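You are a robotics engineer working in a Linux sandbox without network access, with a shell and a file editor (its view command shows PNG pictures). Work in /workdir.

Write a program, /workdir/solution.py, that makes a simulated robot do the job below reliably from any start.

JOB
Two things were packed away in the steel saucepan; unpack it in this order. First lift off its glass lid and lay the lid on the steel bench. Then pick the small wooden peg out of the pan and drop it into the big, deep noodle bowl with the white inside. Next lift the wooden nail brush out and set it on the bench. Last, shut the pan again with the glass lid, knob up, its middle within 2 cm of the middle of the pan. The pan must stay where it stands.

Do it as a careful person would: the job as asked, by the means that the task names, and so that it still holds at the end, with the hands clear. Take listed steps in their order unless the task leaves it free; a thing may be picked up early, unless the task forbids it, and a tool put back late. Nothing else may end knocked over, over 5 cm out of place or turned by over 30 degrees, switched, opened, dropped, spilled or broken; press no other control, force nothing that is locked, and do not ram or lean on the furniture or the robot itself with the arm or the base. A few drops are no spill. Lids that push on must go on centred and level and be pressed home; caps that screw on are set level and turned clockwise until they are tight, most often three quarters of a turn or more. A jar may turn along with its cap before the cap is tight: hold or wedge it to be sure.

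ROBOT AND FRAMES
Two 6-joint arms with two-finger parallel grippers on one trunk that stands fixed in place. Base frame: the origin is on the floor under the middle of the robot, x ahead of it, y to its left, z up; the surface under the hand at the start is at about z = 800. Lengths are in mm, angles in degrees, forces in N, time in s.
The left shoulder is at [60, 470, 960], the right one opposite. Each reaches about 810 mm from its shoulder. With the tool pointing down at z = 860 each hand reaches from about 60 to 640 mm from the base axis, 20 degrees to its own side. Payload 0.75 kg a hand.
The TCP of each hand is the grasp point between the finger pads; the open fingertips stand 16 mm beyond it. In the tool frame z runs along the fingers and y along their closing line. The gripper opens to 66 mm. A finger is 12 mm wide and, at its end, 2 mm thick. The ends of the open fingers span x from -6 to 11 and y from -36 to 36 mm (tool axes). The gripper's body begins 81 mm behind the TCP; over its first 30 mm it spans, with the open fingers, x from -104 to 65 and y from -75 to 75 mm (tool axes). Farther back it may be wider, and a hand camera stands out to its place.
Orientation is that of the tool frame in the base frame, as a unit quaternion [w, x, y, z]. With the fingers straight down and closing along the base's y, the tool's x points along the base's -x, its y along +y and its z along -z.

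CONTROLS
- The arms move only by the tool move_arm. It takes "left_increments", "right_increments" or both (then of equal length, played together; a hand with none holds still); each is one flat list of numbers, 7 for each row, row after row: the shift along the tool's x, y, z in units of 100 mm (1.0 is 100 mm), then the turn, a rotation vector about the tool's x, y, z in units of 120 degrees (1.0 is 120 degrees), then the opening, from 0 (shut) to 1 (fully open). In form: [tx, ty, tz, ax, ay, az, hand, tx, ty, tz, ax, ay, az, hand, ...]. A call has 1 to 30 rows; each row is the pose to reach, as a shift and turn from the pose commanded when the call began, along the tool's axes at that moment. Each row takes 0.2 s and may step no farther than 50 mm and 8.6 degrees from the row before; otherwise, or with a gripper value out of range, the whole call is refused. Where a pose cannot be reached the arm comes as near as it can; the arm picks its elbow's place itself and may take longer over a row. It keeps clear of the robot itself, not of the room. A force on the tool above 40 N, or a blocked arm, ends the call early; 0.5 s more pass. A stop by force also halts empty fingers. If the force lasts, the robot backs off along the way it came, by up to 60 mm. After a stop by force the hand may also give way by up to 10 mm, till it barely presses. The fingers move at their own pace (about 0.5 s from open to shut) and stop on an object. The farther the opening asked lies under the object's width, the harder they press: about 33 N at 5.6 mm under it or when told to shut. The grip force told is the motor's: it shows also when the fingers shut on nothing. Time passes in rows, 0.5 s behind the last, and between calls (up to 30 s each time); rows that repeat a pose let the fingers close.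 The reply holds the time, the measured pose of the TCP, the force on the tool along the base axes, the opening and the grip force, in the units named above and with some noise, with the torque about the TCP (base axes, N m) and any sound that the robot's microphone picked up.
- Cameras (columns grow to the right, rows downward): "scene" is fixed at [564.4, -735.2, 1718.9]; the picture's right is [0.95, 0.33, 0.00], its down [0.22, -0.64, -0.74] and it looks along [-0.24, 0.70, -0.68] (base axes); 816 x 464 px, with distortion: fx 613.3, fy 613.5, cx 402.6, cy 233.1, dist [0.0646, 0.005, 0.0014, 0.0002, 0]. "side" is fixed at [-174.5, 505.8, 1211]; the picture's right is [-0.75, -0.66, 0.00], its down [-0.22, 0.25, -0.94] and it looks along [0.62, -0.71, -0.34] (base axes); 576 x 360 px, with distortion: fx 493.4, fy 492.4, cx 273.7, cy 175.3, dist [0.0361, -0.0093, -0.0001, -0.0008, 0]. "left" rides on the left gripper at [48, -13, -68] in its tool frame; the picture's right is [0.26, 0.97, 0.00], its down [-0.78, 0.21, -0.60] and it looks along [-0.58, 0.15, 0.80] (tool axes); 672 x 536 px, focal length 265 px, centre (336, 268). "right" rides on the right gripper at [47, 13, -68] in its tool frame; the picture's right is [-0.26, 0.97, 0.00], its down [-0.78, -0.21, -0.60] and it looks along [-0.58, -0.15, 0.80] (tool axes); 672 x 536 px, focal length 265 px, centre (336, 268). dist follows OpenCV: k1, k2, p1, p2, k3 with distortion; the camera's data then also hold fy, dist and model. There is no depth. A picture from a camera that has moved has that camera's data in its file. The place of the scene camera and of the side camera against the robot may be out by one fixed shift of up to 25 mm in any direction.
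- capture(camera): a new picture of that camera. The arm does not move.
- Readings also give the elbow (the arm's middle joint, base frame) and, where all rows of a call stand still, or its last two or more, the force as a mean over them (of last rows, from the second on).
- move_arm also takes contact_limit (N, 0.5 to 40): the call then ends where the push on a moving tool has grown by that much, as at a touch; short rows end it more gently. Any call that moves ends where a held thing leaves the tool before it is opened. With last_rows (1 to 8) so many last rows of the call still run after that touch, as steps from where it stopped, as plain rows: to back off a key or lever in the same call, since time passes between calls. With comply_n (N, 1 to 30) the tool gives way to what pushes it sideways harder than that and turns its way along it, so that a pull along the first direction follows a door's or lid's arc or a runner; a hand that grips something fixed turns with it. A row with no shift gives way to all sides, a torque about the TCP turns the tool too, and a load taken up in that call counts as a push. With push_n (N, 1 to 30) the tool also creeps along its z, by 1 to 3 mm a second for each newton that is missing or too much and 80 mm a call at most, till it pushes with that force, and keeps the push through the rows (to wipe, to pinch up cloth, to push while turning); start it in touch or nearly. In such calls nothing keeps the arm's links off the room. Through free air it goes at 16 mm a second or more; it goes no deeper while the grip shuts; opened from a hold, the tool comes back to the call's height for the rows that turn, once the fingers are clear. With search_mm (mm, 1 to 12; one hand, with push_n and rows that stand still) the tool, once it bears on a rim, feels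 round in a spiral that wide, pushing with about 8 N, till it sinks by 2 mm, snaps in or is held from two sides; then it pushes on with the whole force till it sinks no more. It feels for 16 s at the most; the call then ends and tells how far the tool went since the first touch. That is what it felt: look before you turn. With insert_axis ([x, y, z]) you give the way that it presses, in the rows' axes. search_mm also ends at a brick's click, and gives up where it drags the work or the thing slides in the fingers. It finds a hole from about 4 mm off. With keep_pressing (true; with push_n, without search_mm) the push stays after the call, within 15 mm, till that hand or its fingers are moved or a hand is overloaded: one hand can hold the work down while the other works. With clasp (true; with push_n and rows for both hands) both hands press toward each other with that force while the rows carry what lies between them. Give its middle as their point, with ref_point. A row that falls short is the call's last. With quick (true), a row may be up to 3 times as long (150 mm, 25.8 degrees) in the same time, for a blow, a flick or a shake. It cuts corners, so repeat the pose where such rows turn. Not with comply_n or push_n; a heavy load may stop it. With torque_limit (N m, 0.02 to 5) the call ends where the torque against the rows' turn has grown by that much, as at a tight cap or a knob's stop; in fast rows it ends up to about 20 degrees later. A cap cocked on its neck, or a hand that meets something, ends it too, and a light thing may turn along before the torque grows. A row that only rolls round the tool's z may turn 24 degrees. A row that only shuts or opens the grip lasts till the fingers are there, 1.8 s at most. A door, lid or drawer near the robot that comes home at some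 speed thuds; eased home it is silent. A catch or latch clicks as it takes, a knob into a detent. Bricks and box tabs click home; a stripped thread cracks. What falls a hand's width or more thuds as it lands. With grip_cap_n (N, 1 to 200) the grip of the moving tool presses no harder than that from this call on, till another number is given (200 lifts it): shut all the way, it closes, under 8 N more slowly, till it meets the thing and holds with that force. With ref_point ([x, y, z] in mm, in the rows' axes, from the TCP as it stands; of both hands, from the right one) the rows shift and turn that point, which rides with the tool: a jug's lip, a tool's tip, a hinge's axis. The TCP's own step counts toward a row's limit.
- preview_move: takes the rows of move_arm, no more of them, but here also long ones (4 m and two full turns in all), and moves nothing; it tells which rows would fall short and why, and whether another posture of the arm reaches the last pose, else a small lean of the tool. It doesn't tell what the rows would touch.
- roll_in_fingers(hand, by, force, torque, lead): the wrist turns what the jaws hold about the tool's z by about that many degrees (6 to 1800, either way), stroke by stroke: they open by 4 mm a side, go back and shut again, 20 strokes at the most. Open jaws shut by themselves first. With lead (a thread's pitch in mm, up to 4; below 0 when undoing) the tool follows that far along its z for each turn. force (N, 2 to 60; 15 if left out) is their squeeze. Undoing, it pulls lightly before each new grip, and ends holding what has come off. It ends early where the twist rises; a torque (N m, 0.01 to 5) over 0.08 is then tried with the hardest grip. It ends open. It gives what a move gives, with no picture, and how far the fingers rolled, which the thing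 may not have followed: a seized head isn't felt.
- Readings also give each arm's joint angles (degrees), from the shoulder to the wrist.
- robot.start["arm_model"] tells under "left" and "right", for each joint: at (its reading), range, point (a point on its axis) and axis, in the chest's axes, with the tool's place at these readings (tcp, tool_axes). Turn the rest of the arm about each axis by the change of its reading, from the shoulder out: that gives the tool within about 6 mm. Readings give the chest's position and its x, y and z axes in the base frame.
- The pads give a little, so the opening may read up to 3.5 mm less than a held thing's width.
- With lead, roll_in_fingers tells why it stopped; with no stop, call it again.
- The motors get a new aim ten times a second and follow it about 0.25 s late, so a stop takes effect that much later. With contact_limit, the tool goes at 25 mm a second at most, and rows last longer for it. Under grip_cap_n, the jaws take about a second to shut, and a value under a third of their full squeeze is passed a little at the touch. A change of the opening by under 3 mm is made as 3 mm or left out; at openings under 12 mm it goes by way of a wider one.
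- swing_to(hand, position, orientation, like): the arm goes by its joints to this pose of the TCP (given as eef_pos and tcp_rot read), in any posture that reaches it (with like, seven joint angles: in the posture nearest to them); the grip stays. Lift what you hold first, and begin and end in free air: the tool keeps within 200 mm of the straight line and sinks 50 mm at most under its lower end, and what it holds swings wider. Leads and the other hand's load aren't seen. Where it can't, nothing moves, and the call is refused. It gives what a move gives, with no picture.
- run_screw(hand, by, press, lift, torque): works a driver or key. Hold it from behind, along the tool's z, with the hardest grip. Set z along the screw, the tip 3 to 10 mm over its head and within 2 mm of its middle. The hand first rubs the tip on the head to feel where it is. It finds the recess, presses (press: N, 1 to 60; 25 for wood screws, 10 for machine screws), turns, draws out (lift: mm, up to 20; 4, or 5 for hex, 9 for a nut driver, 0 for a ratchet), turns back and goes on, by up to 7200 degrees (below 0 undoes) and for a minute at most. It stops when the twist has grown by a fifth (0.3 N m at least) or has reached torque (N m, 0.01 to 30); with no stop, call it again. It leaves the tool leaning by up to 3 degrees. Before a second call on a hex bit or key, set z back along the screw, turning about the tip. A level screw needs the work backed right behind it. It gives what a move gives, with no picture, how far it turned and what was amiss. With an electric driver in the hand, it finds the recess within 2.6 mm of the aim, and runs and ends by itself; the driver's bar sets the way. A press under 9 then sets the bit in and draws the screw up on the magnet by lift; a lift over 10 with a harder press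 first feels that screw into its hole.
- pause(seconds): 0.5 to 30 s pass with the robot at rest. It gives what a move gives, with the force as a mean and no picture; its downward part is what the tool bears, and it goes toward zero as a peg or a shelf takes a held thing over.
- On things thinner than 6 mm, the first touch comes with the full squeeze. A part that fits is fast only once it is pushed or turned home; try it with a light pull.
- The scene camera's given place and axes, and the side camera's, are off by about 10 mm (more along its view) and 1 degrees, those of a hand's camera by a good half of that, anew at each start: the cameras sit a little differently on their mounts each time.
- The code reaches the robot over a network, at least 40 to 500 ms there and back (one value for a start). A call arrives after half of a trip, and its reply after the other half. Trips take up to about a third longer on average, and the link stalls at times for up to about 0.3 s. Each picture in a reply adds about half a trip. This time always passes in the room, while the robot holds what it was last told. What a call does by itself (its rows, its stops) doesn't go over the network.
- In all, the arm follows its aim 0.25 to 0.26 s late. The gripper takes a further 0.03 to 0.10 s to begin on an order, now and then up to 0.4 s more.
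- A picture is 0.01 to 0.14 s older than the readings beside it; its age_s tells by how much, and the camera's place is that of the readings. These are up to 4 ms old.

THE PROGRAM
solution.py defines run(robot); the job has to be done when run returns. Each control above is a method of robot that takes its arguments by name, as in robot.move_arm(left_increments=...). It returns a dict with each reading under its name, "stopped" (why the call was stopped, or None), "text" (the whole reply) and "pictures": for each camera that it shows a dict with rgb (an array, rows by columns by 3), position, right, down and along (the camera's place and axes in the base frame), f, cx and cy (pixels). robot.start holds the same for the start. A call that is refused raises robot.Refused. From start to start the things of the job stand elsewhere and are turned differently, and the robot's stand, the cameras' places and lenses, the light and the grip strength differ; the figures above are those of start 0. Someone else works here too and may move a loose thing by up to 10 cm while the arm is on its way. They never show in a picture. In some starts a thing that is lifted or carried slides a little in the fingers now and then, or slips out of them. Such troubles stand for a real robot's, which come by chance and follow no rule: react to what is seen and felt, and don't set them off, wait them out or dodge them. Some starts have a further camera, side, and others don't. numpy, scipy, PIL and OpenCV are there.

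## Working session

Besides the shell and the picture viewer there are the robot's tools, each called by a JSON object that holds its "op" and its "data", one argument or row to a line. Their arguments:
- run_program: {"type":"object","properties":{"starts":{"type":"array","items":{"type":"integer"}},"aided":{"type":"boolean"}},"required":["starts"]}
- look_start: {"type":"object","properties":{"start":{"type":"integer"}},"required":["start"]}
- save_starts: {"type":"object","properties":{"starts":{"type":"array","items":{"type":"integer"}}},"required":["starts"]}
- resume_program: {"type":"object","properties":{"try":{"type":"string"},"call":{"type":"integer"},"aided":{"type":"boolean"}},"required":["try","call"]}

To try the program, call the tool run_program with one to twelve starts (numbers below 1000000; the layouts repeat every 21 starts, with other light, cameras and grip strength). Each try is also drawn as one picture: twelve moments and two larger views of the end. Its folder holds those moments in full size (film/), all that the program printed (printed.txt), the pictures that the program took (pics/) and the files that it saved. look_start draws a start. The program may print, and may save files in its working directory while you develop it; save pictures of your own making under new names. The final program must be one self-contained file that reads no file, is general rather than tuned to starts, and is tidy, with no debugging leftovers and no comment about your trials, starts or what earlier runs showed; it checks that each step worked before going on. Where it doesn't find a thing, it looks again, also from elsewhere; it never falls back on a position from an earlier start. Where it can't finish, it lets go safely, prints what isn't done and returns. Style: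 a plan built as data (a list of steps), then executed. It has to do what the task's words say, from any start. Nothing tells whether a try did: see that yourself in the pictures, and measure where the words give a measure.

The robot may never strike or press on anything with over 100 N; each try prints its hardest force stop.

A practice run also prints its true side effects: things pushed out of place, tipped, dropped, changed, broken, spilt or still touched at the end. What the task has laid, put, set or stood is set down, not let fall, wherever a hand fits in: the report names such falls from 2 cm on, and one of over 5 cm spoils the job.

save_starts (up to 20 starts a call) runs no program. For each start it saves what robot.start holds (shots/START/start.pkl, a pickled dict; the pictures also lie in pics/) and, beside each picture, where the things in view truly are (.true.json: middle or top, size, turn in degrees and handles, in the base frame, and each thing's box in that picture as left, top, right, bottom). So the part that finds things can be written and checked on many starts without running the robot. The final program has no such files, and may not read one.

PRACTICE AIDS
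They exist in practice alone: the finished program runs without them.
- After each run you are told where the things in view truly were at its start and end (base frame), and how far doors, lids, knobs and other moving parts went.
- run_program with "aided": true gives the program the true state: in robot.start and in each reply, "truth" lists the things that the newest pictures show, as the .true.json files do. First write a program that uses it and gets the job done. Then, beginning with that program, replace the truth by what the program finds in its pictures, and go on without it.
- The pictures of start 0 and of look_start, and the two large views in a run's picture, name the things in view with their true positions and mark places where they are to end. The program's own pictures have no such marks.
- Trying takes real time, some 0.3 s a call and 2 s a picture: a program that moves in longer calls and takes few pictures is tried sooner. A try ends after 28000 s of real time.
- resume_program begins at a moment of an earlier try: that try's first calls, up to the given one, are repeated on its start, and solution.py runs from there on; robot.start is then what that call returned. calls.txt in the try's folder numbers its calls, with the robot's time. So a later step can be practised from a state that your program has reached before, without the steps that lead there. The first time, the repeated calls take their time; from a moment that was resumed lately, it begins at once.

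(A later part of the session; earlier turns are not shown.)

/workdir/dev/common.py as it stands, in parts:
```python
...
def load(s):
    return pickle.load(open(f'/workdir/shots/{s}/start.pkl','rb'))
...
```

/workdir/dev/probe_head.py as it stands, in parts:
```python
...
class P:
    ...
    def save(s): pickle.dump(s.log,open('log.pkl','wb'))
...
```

View /workdir/runs/040_start798182/film.png

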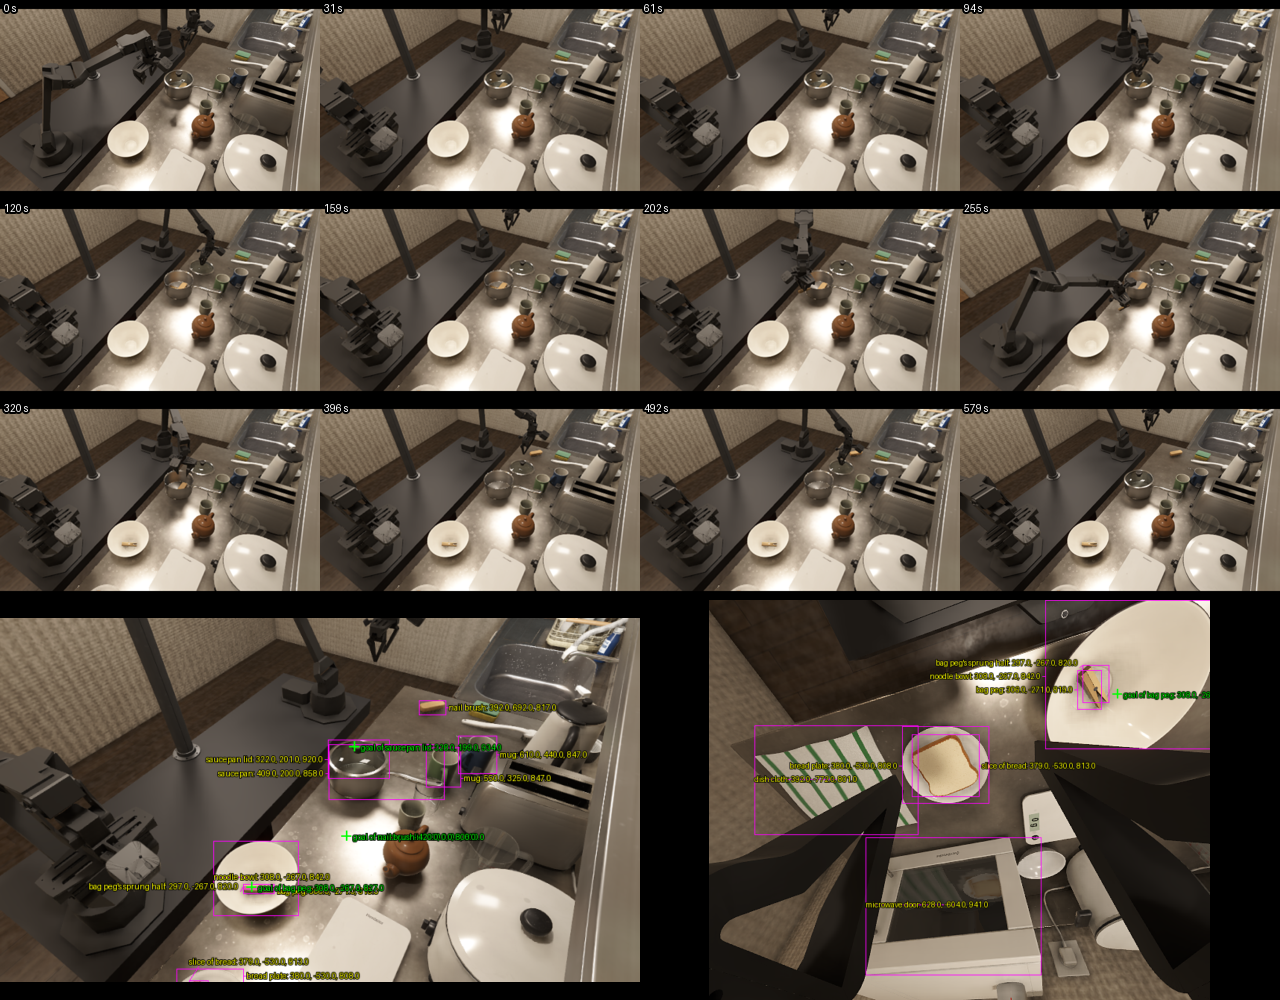

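View /workdir/runs/040_start630001/film.png

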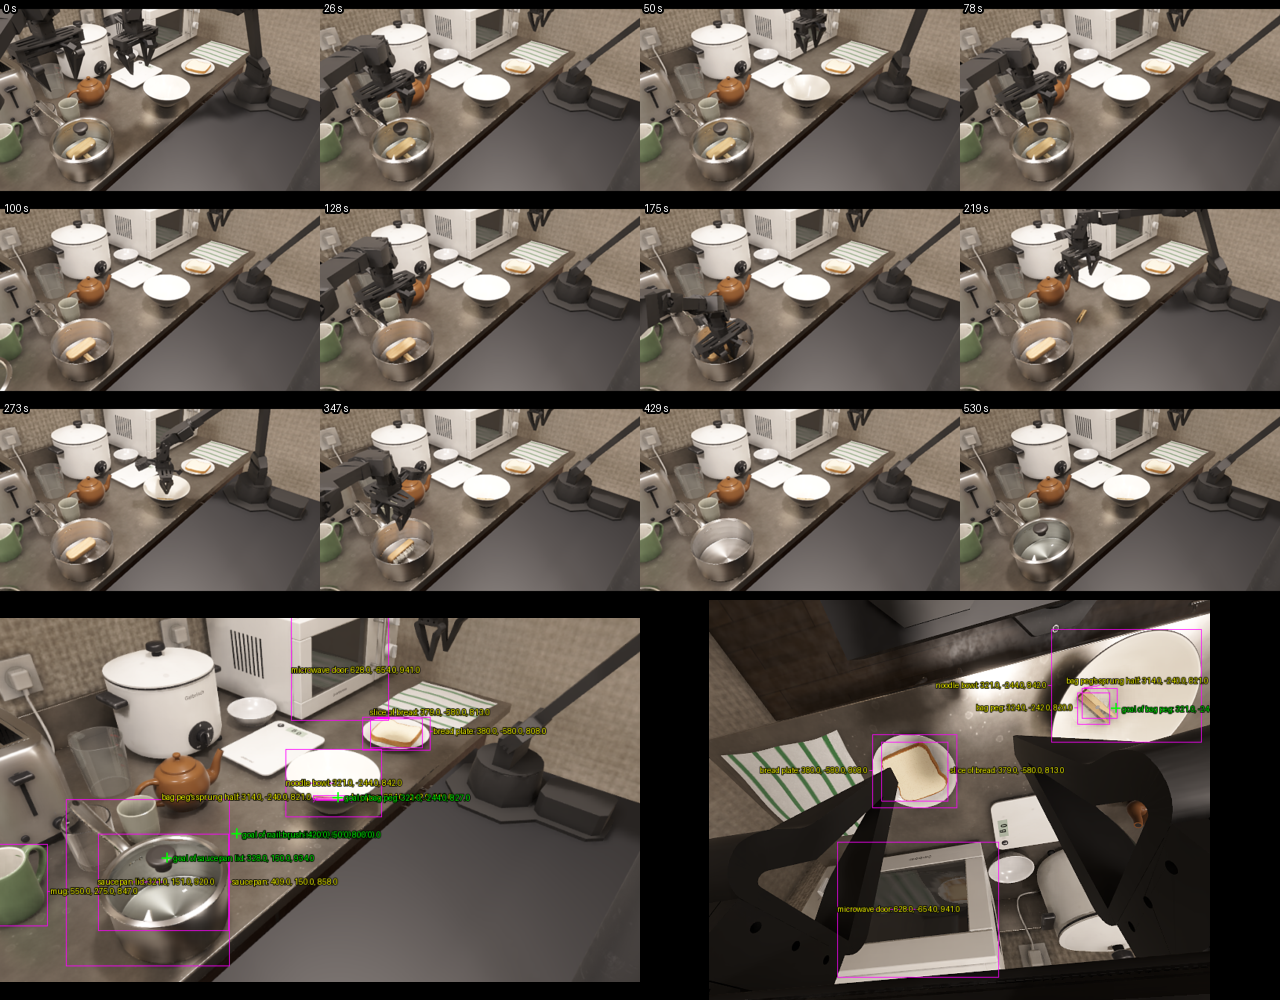

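View /workdir/runs/040_start777157/film.png

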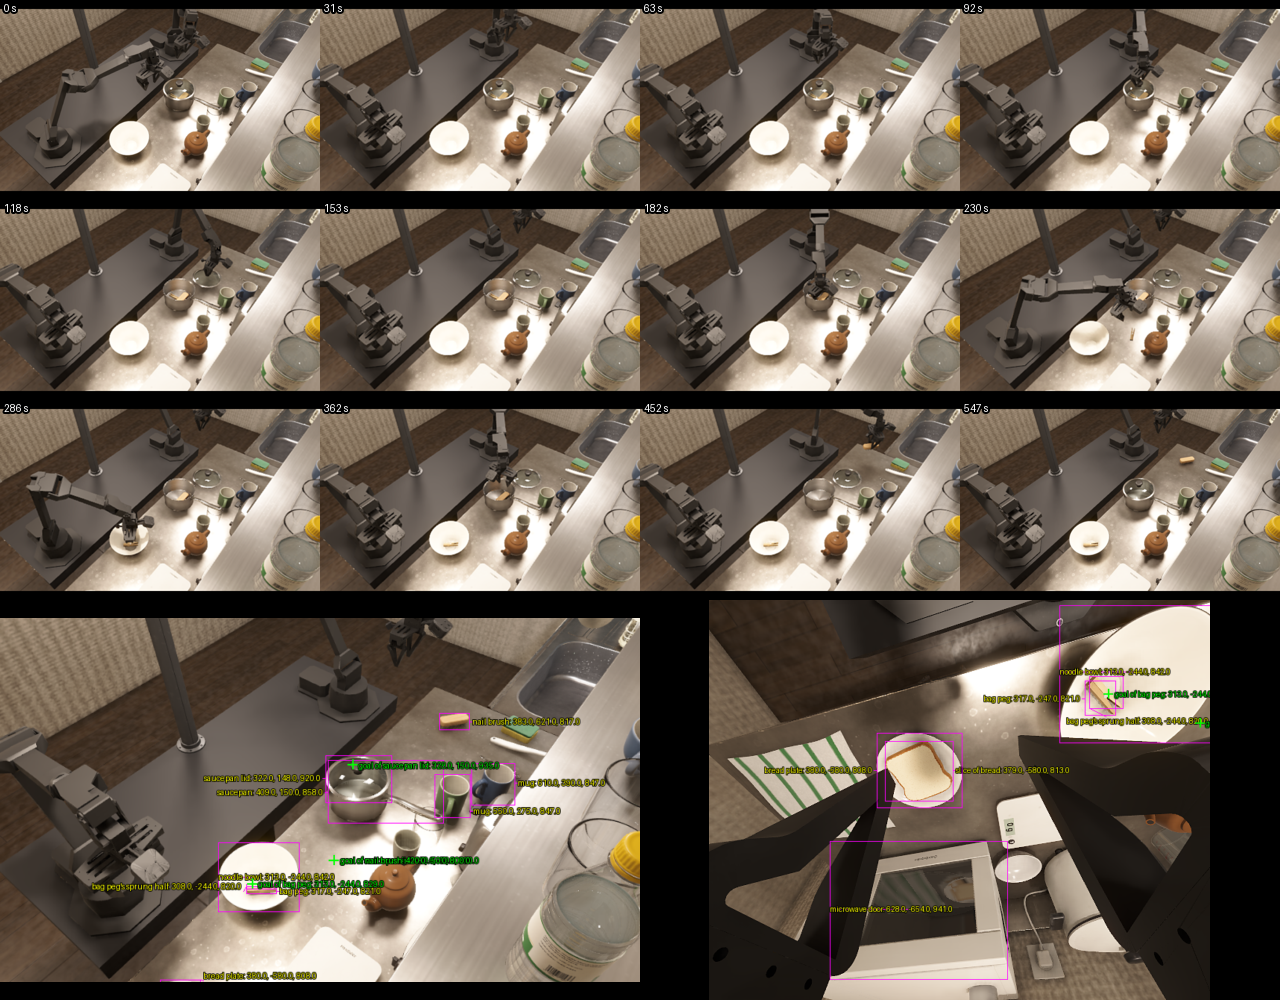

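```bash
cd /workdir/runs; for s in 798182 630001 777157; do echo == $s; python3 - <<E
import json,glob,os
fs=sorted(glob.glob('040_start$s/pics/*_left.json'))
print(' '.join(os.path.basename(f)[:3]+':'+','.join(str(round(v)) for v in json.load(open(f))['position']) for f in fs[18:]))
E
done
```

```text
== 798182
141:265,26,1059 188:304,179,1087 190:314,678,1192 195:327,250,1017 197:329,250,954 232:346,676,1076 234:314,478,1089 236:279,187,1052 240:317,478,1017 242:319,478,964 258:314,476,1155 260:280,188,1055 263:315,478,1017 267:315,478,965 284:314,478,1127 286:284,188,1054 289:313,478,1018 291:313,478,965 308:301,379,1217 310:283,190,1055 313:303,384,1017 315:304,386,966 330:272,189,1044 334:273,188,1027 347:273,191,1177 348:273,191,1177
== 630001
188:314,629,1193 192:326,201,1013 194:327,199,953 219:302,174,1199 221:309,629,1193 226:320,198,1016 228:319,196,954 272:327,614,1073 274:311,404,1090 276:277,136,1051 279:314,404,1017 281:315,404,966 285:310,404,1090 287:281,139,1056 290:361,344,1016 293:362,343,962 312:270,138,1046 317:272,138,1032 333:271,140,1183 334:272,140,1184
== 777157
192:317,617,1189 196:324,188,1016 199:328,188,956 219:278,142,1176 221:316,614,1192 225:324,189,1020 227:333,184,956 248:293,129,1120 251:314,616,1194 255:324,190,1018 257:332,192,956 294:337,601,1076 297:314,394,1085 299:276,126,1051 302:318,395,1014 305:317,390,962 320:271,125,1041 322:270,124,1029 336:262,133,1176 337:262,133,1176
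```

```bash
cd /workdir/runs; python3 -c "
from PIL import Image, ImageDraw
names=[('798182','284'),('798182','308'),('798182','348'),('630001','272'),('630001','274'),('630001','285')]
W=Image.new('RGB',(1512,804))
for i,(s,n) in enumerate(names):
    im=Image.open(f'040_start{s}/pics/{n}_left.png').convert('RGB').resize((504,402))
    ImageDraw.Draw(im).text((5,385),s+' '+n,fill=(255,255,0))
    W.paste(im,(i%3*504,i//3*402))
W.save('/workdir/dev/slips040.png')
"; cd /workdir; cmp solution.py runs/040_start861247/solution.py && echo 'solution.py is the file that was run'; grep -n -E "open\(|pickle|truth|imwrite|np\.save|np\.load" solution.py || echo 'no file access or truth use'
```

```text
solution.py is the file that was run
no file access or truth use
```

View /workdir/dev/slips040.png

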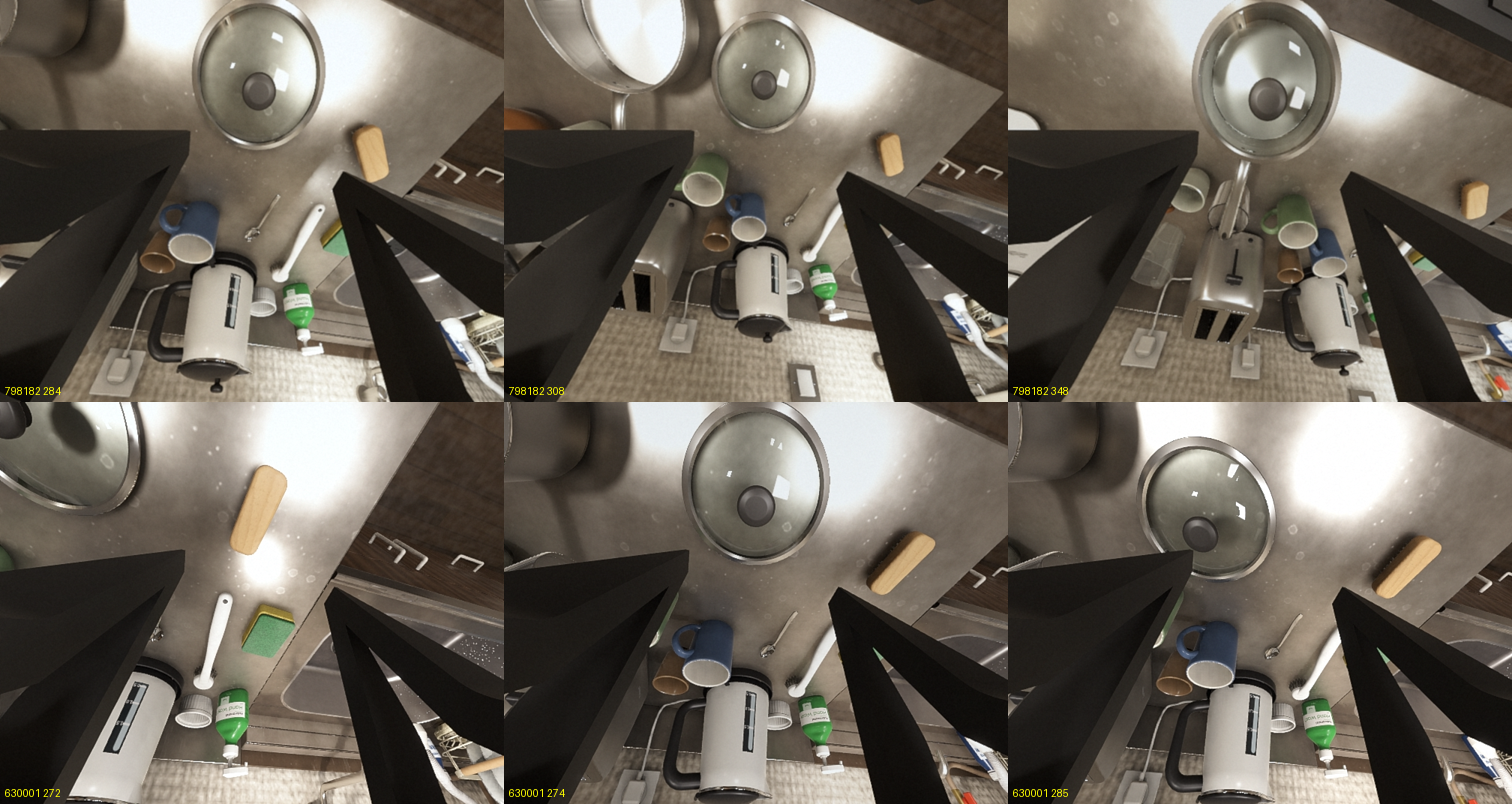

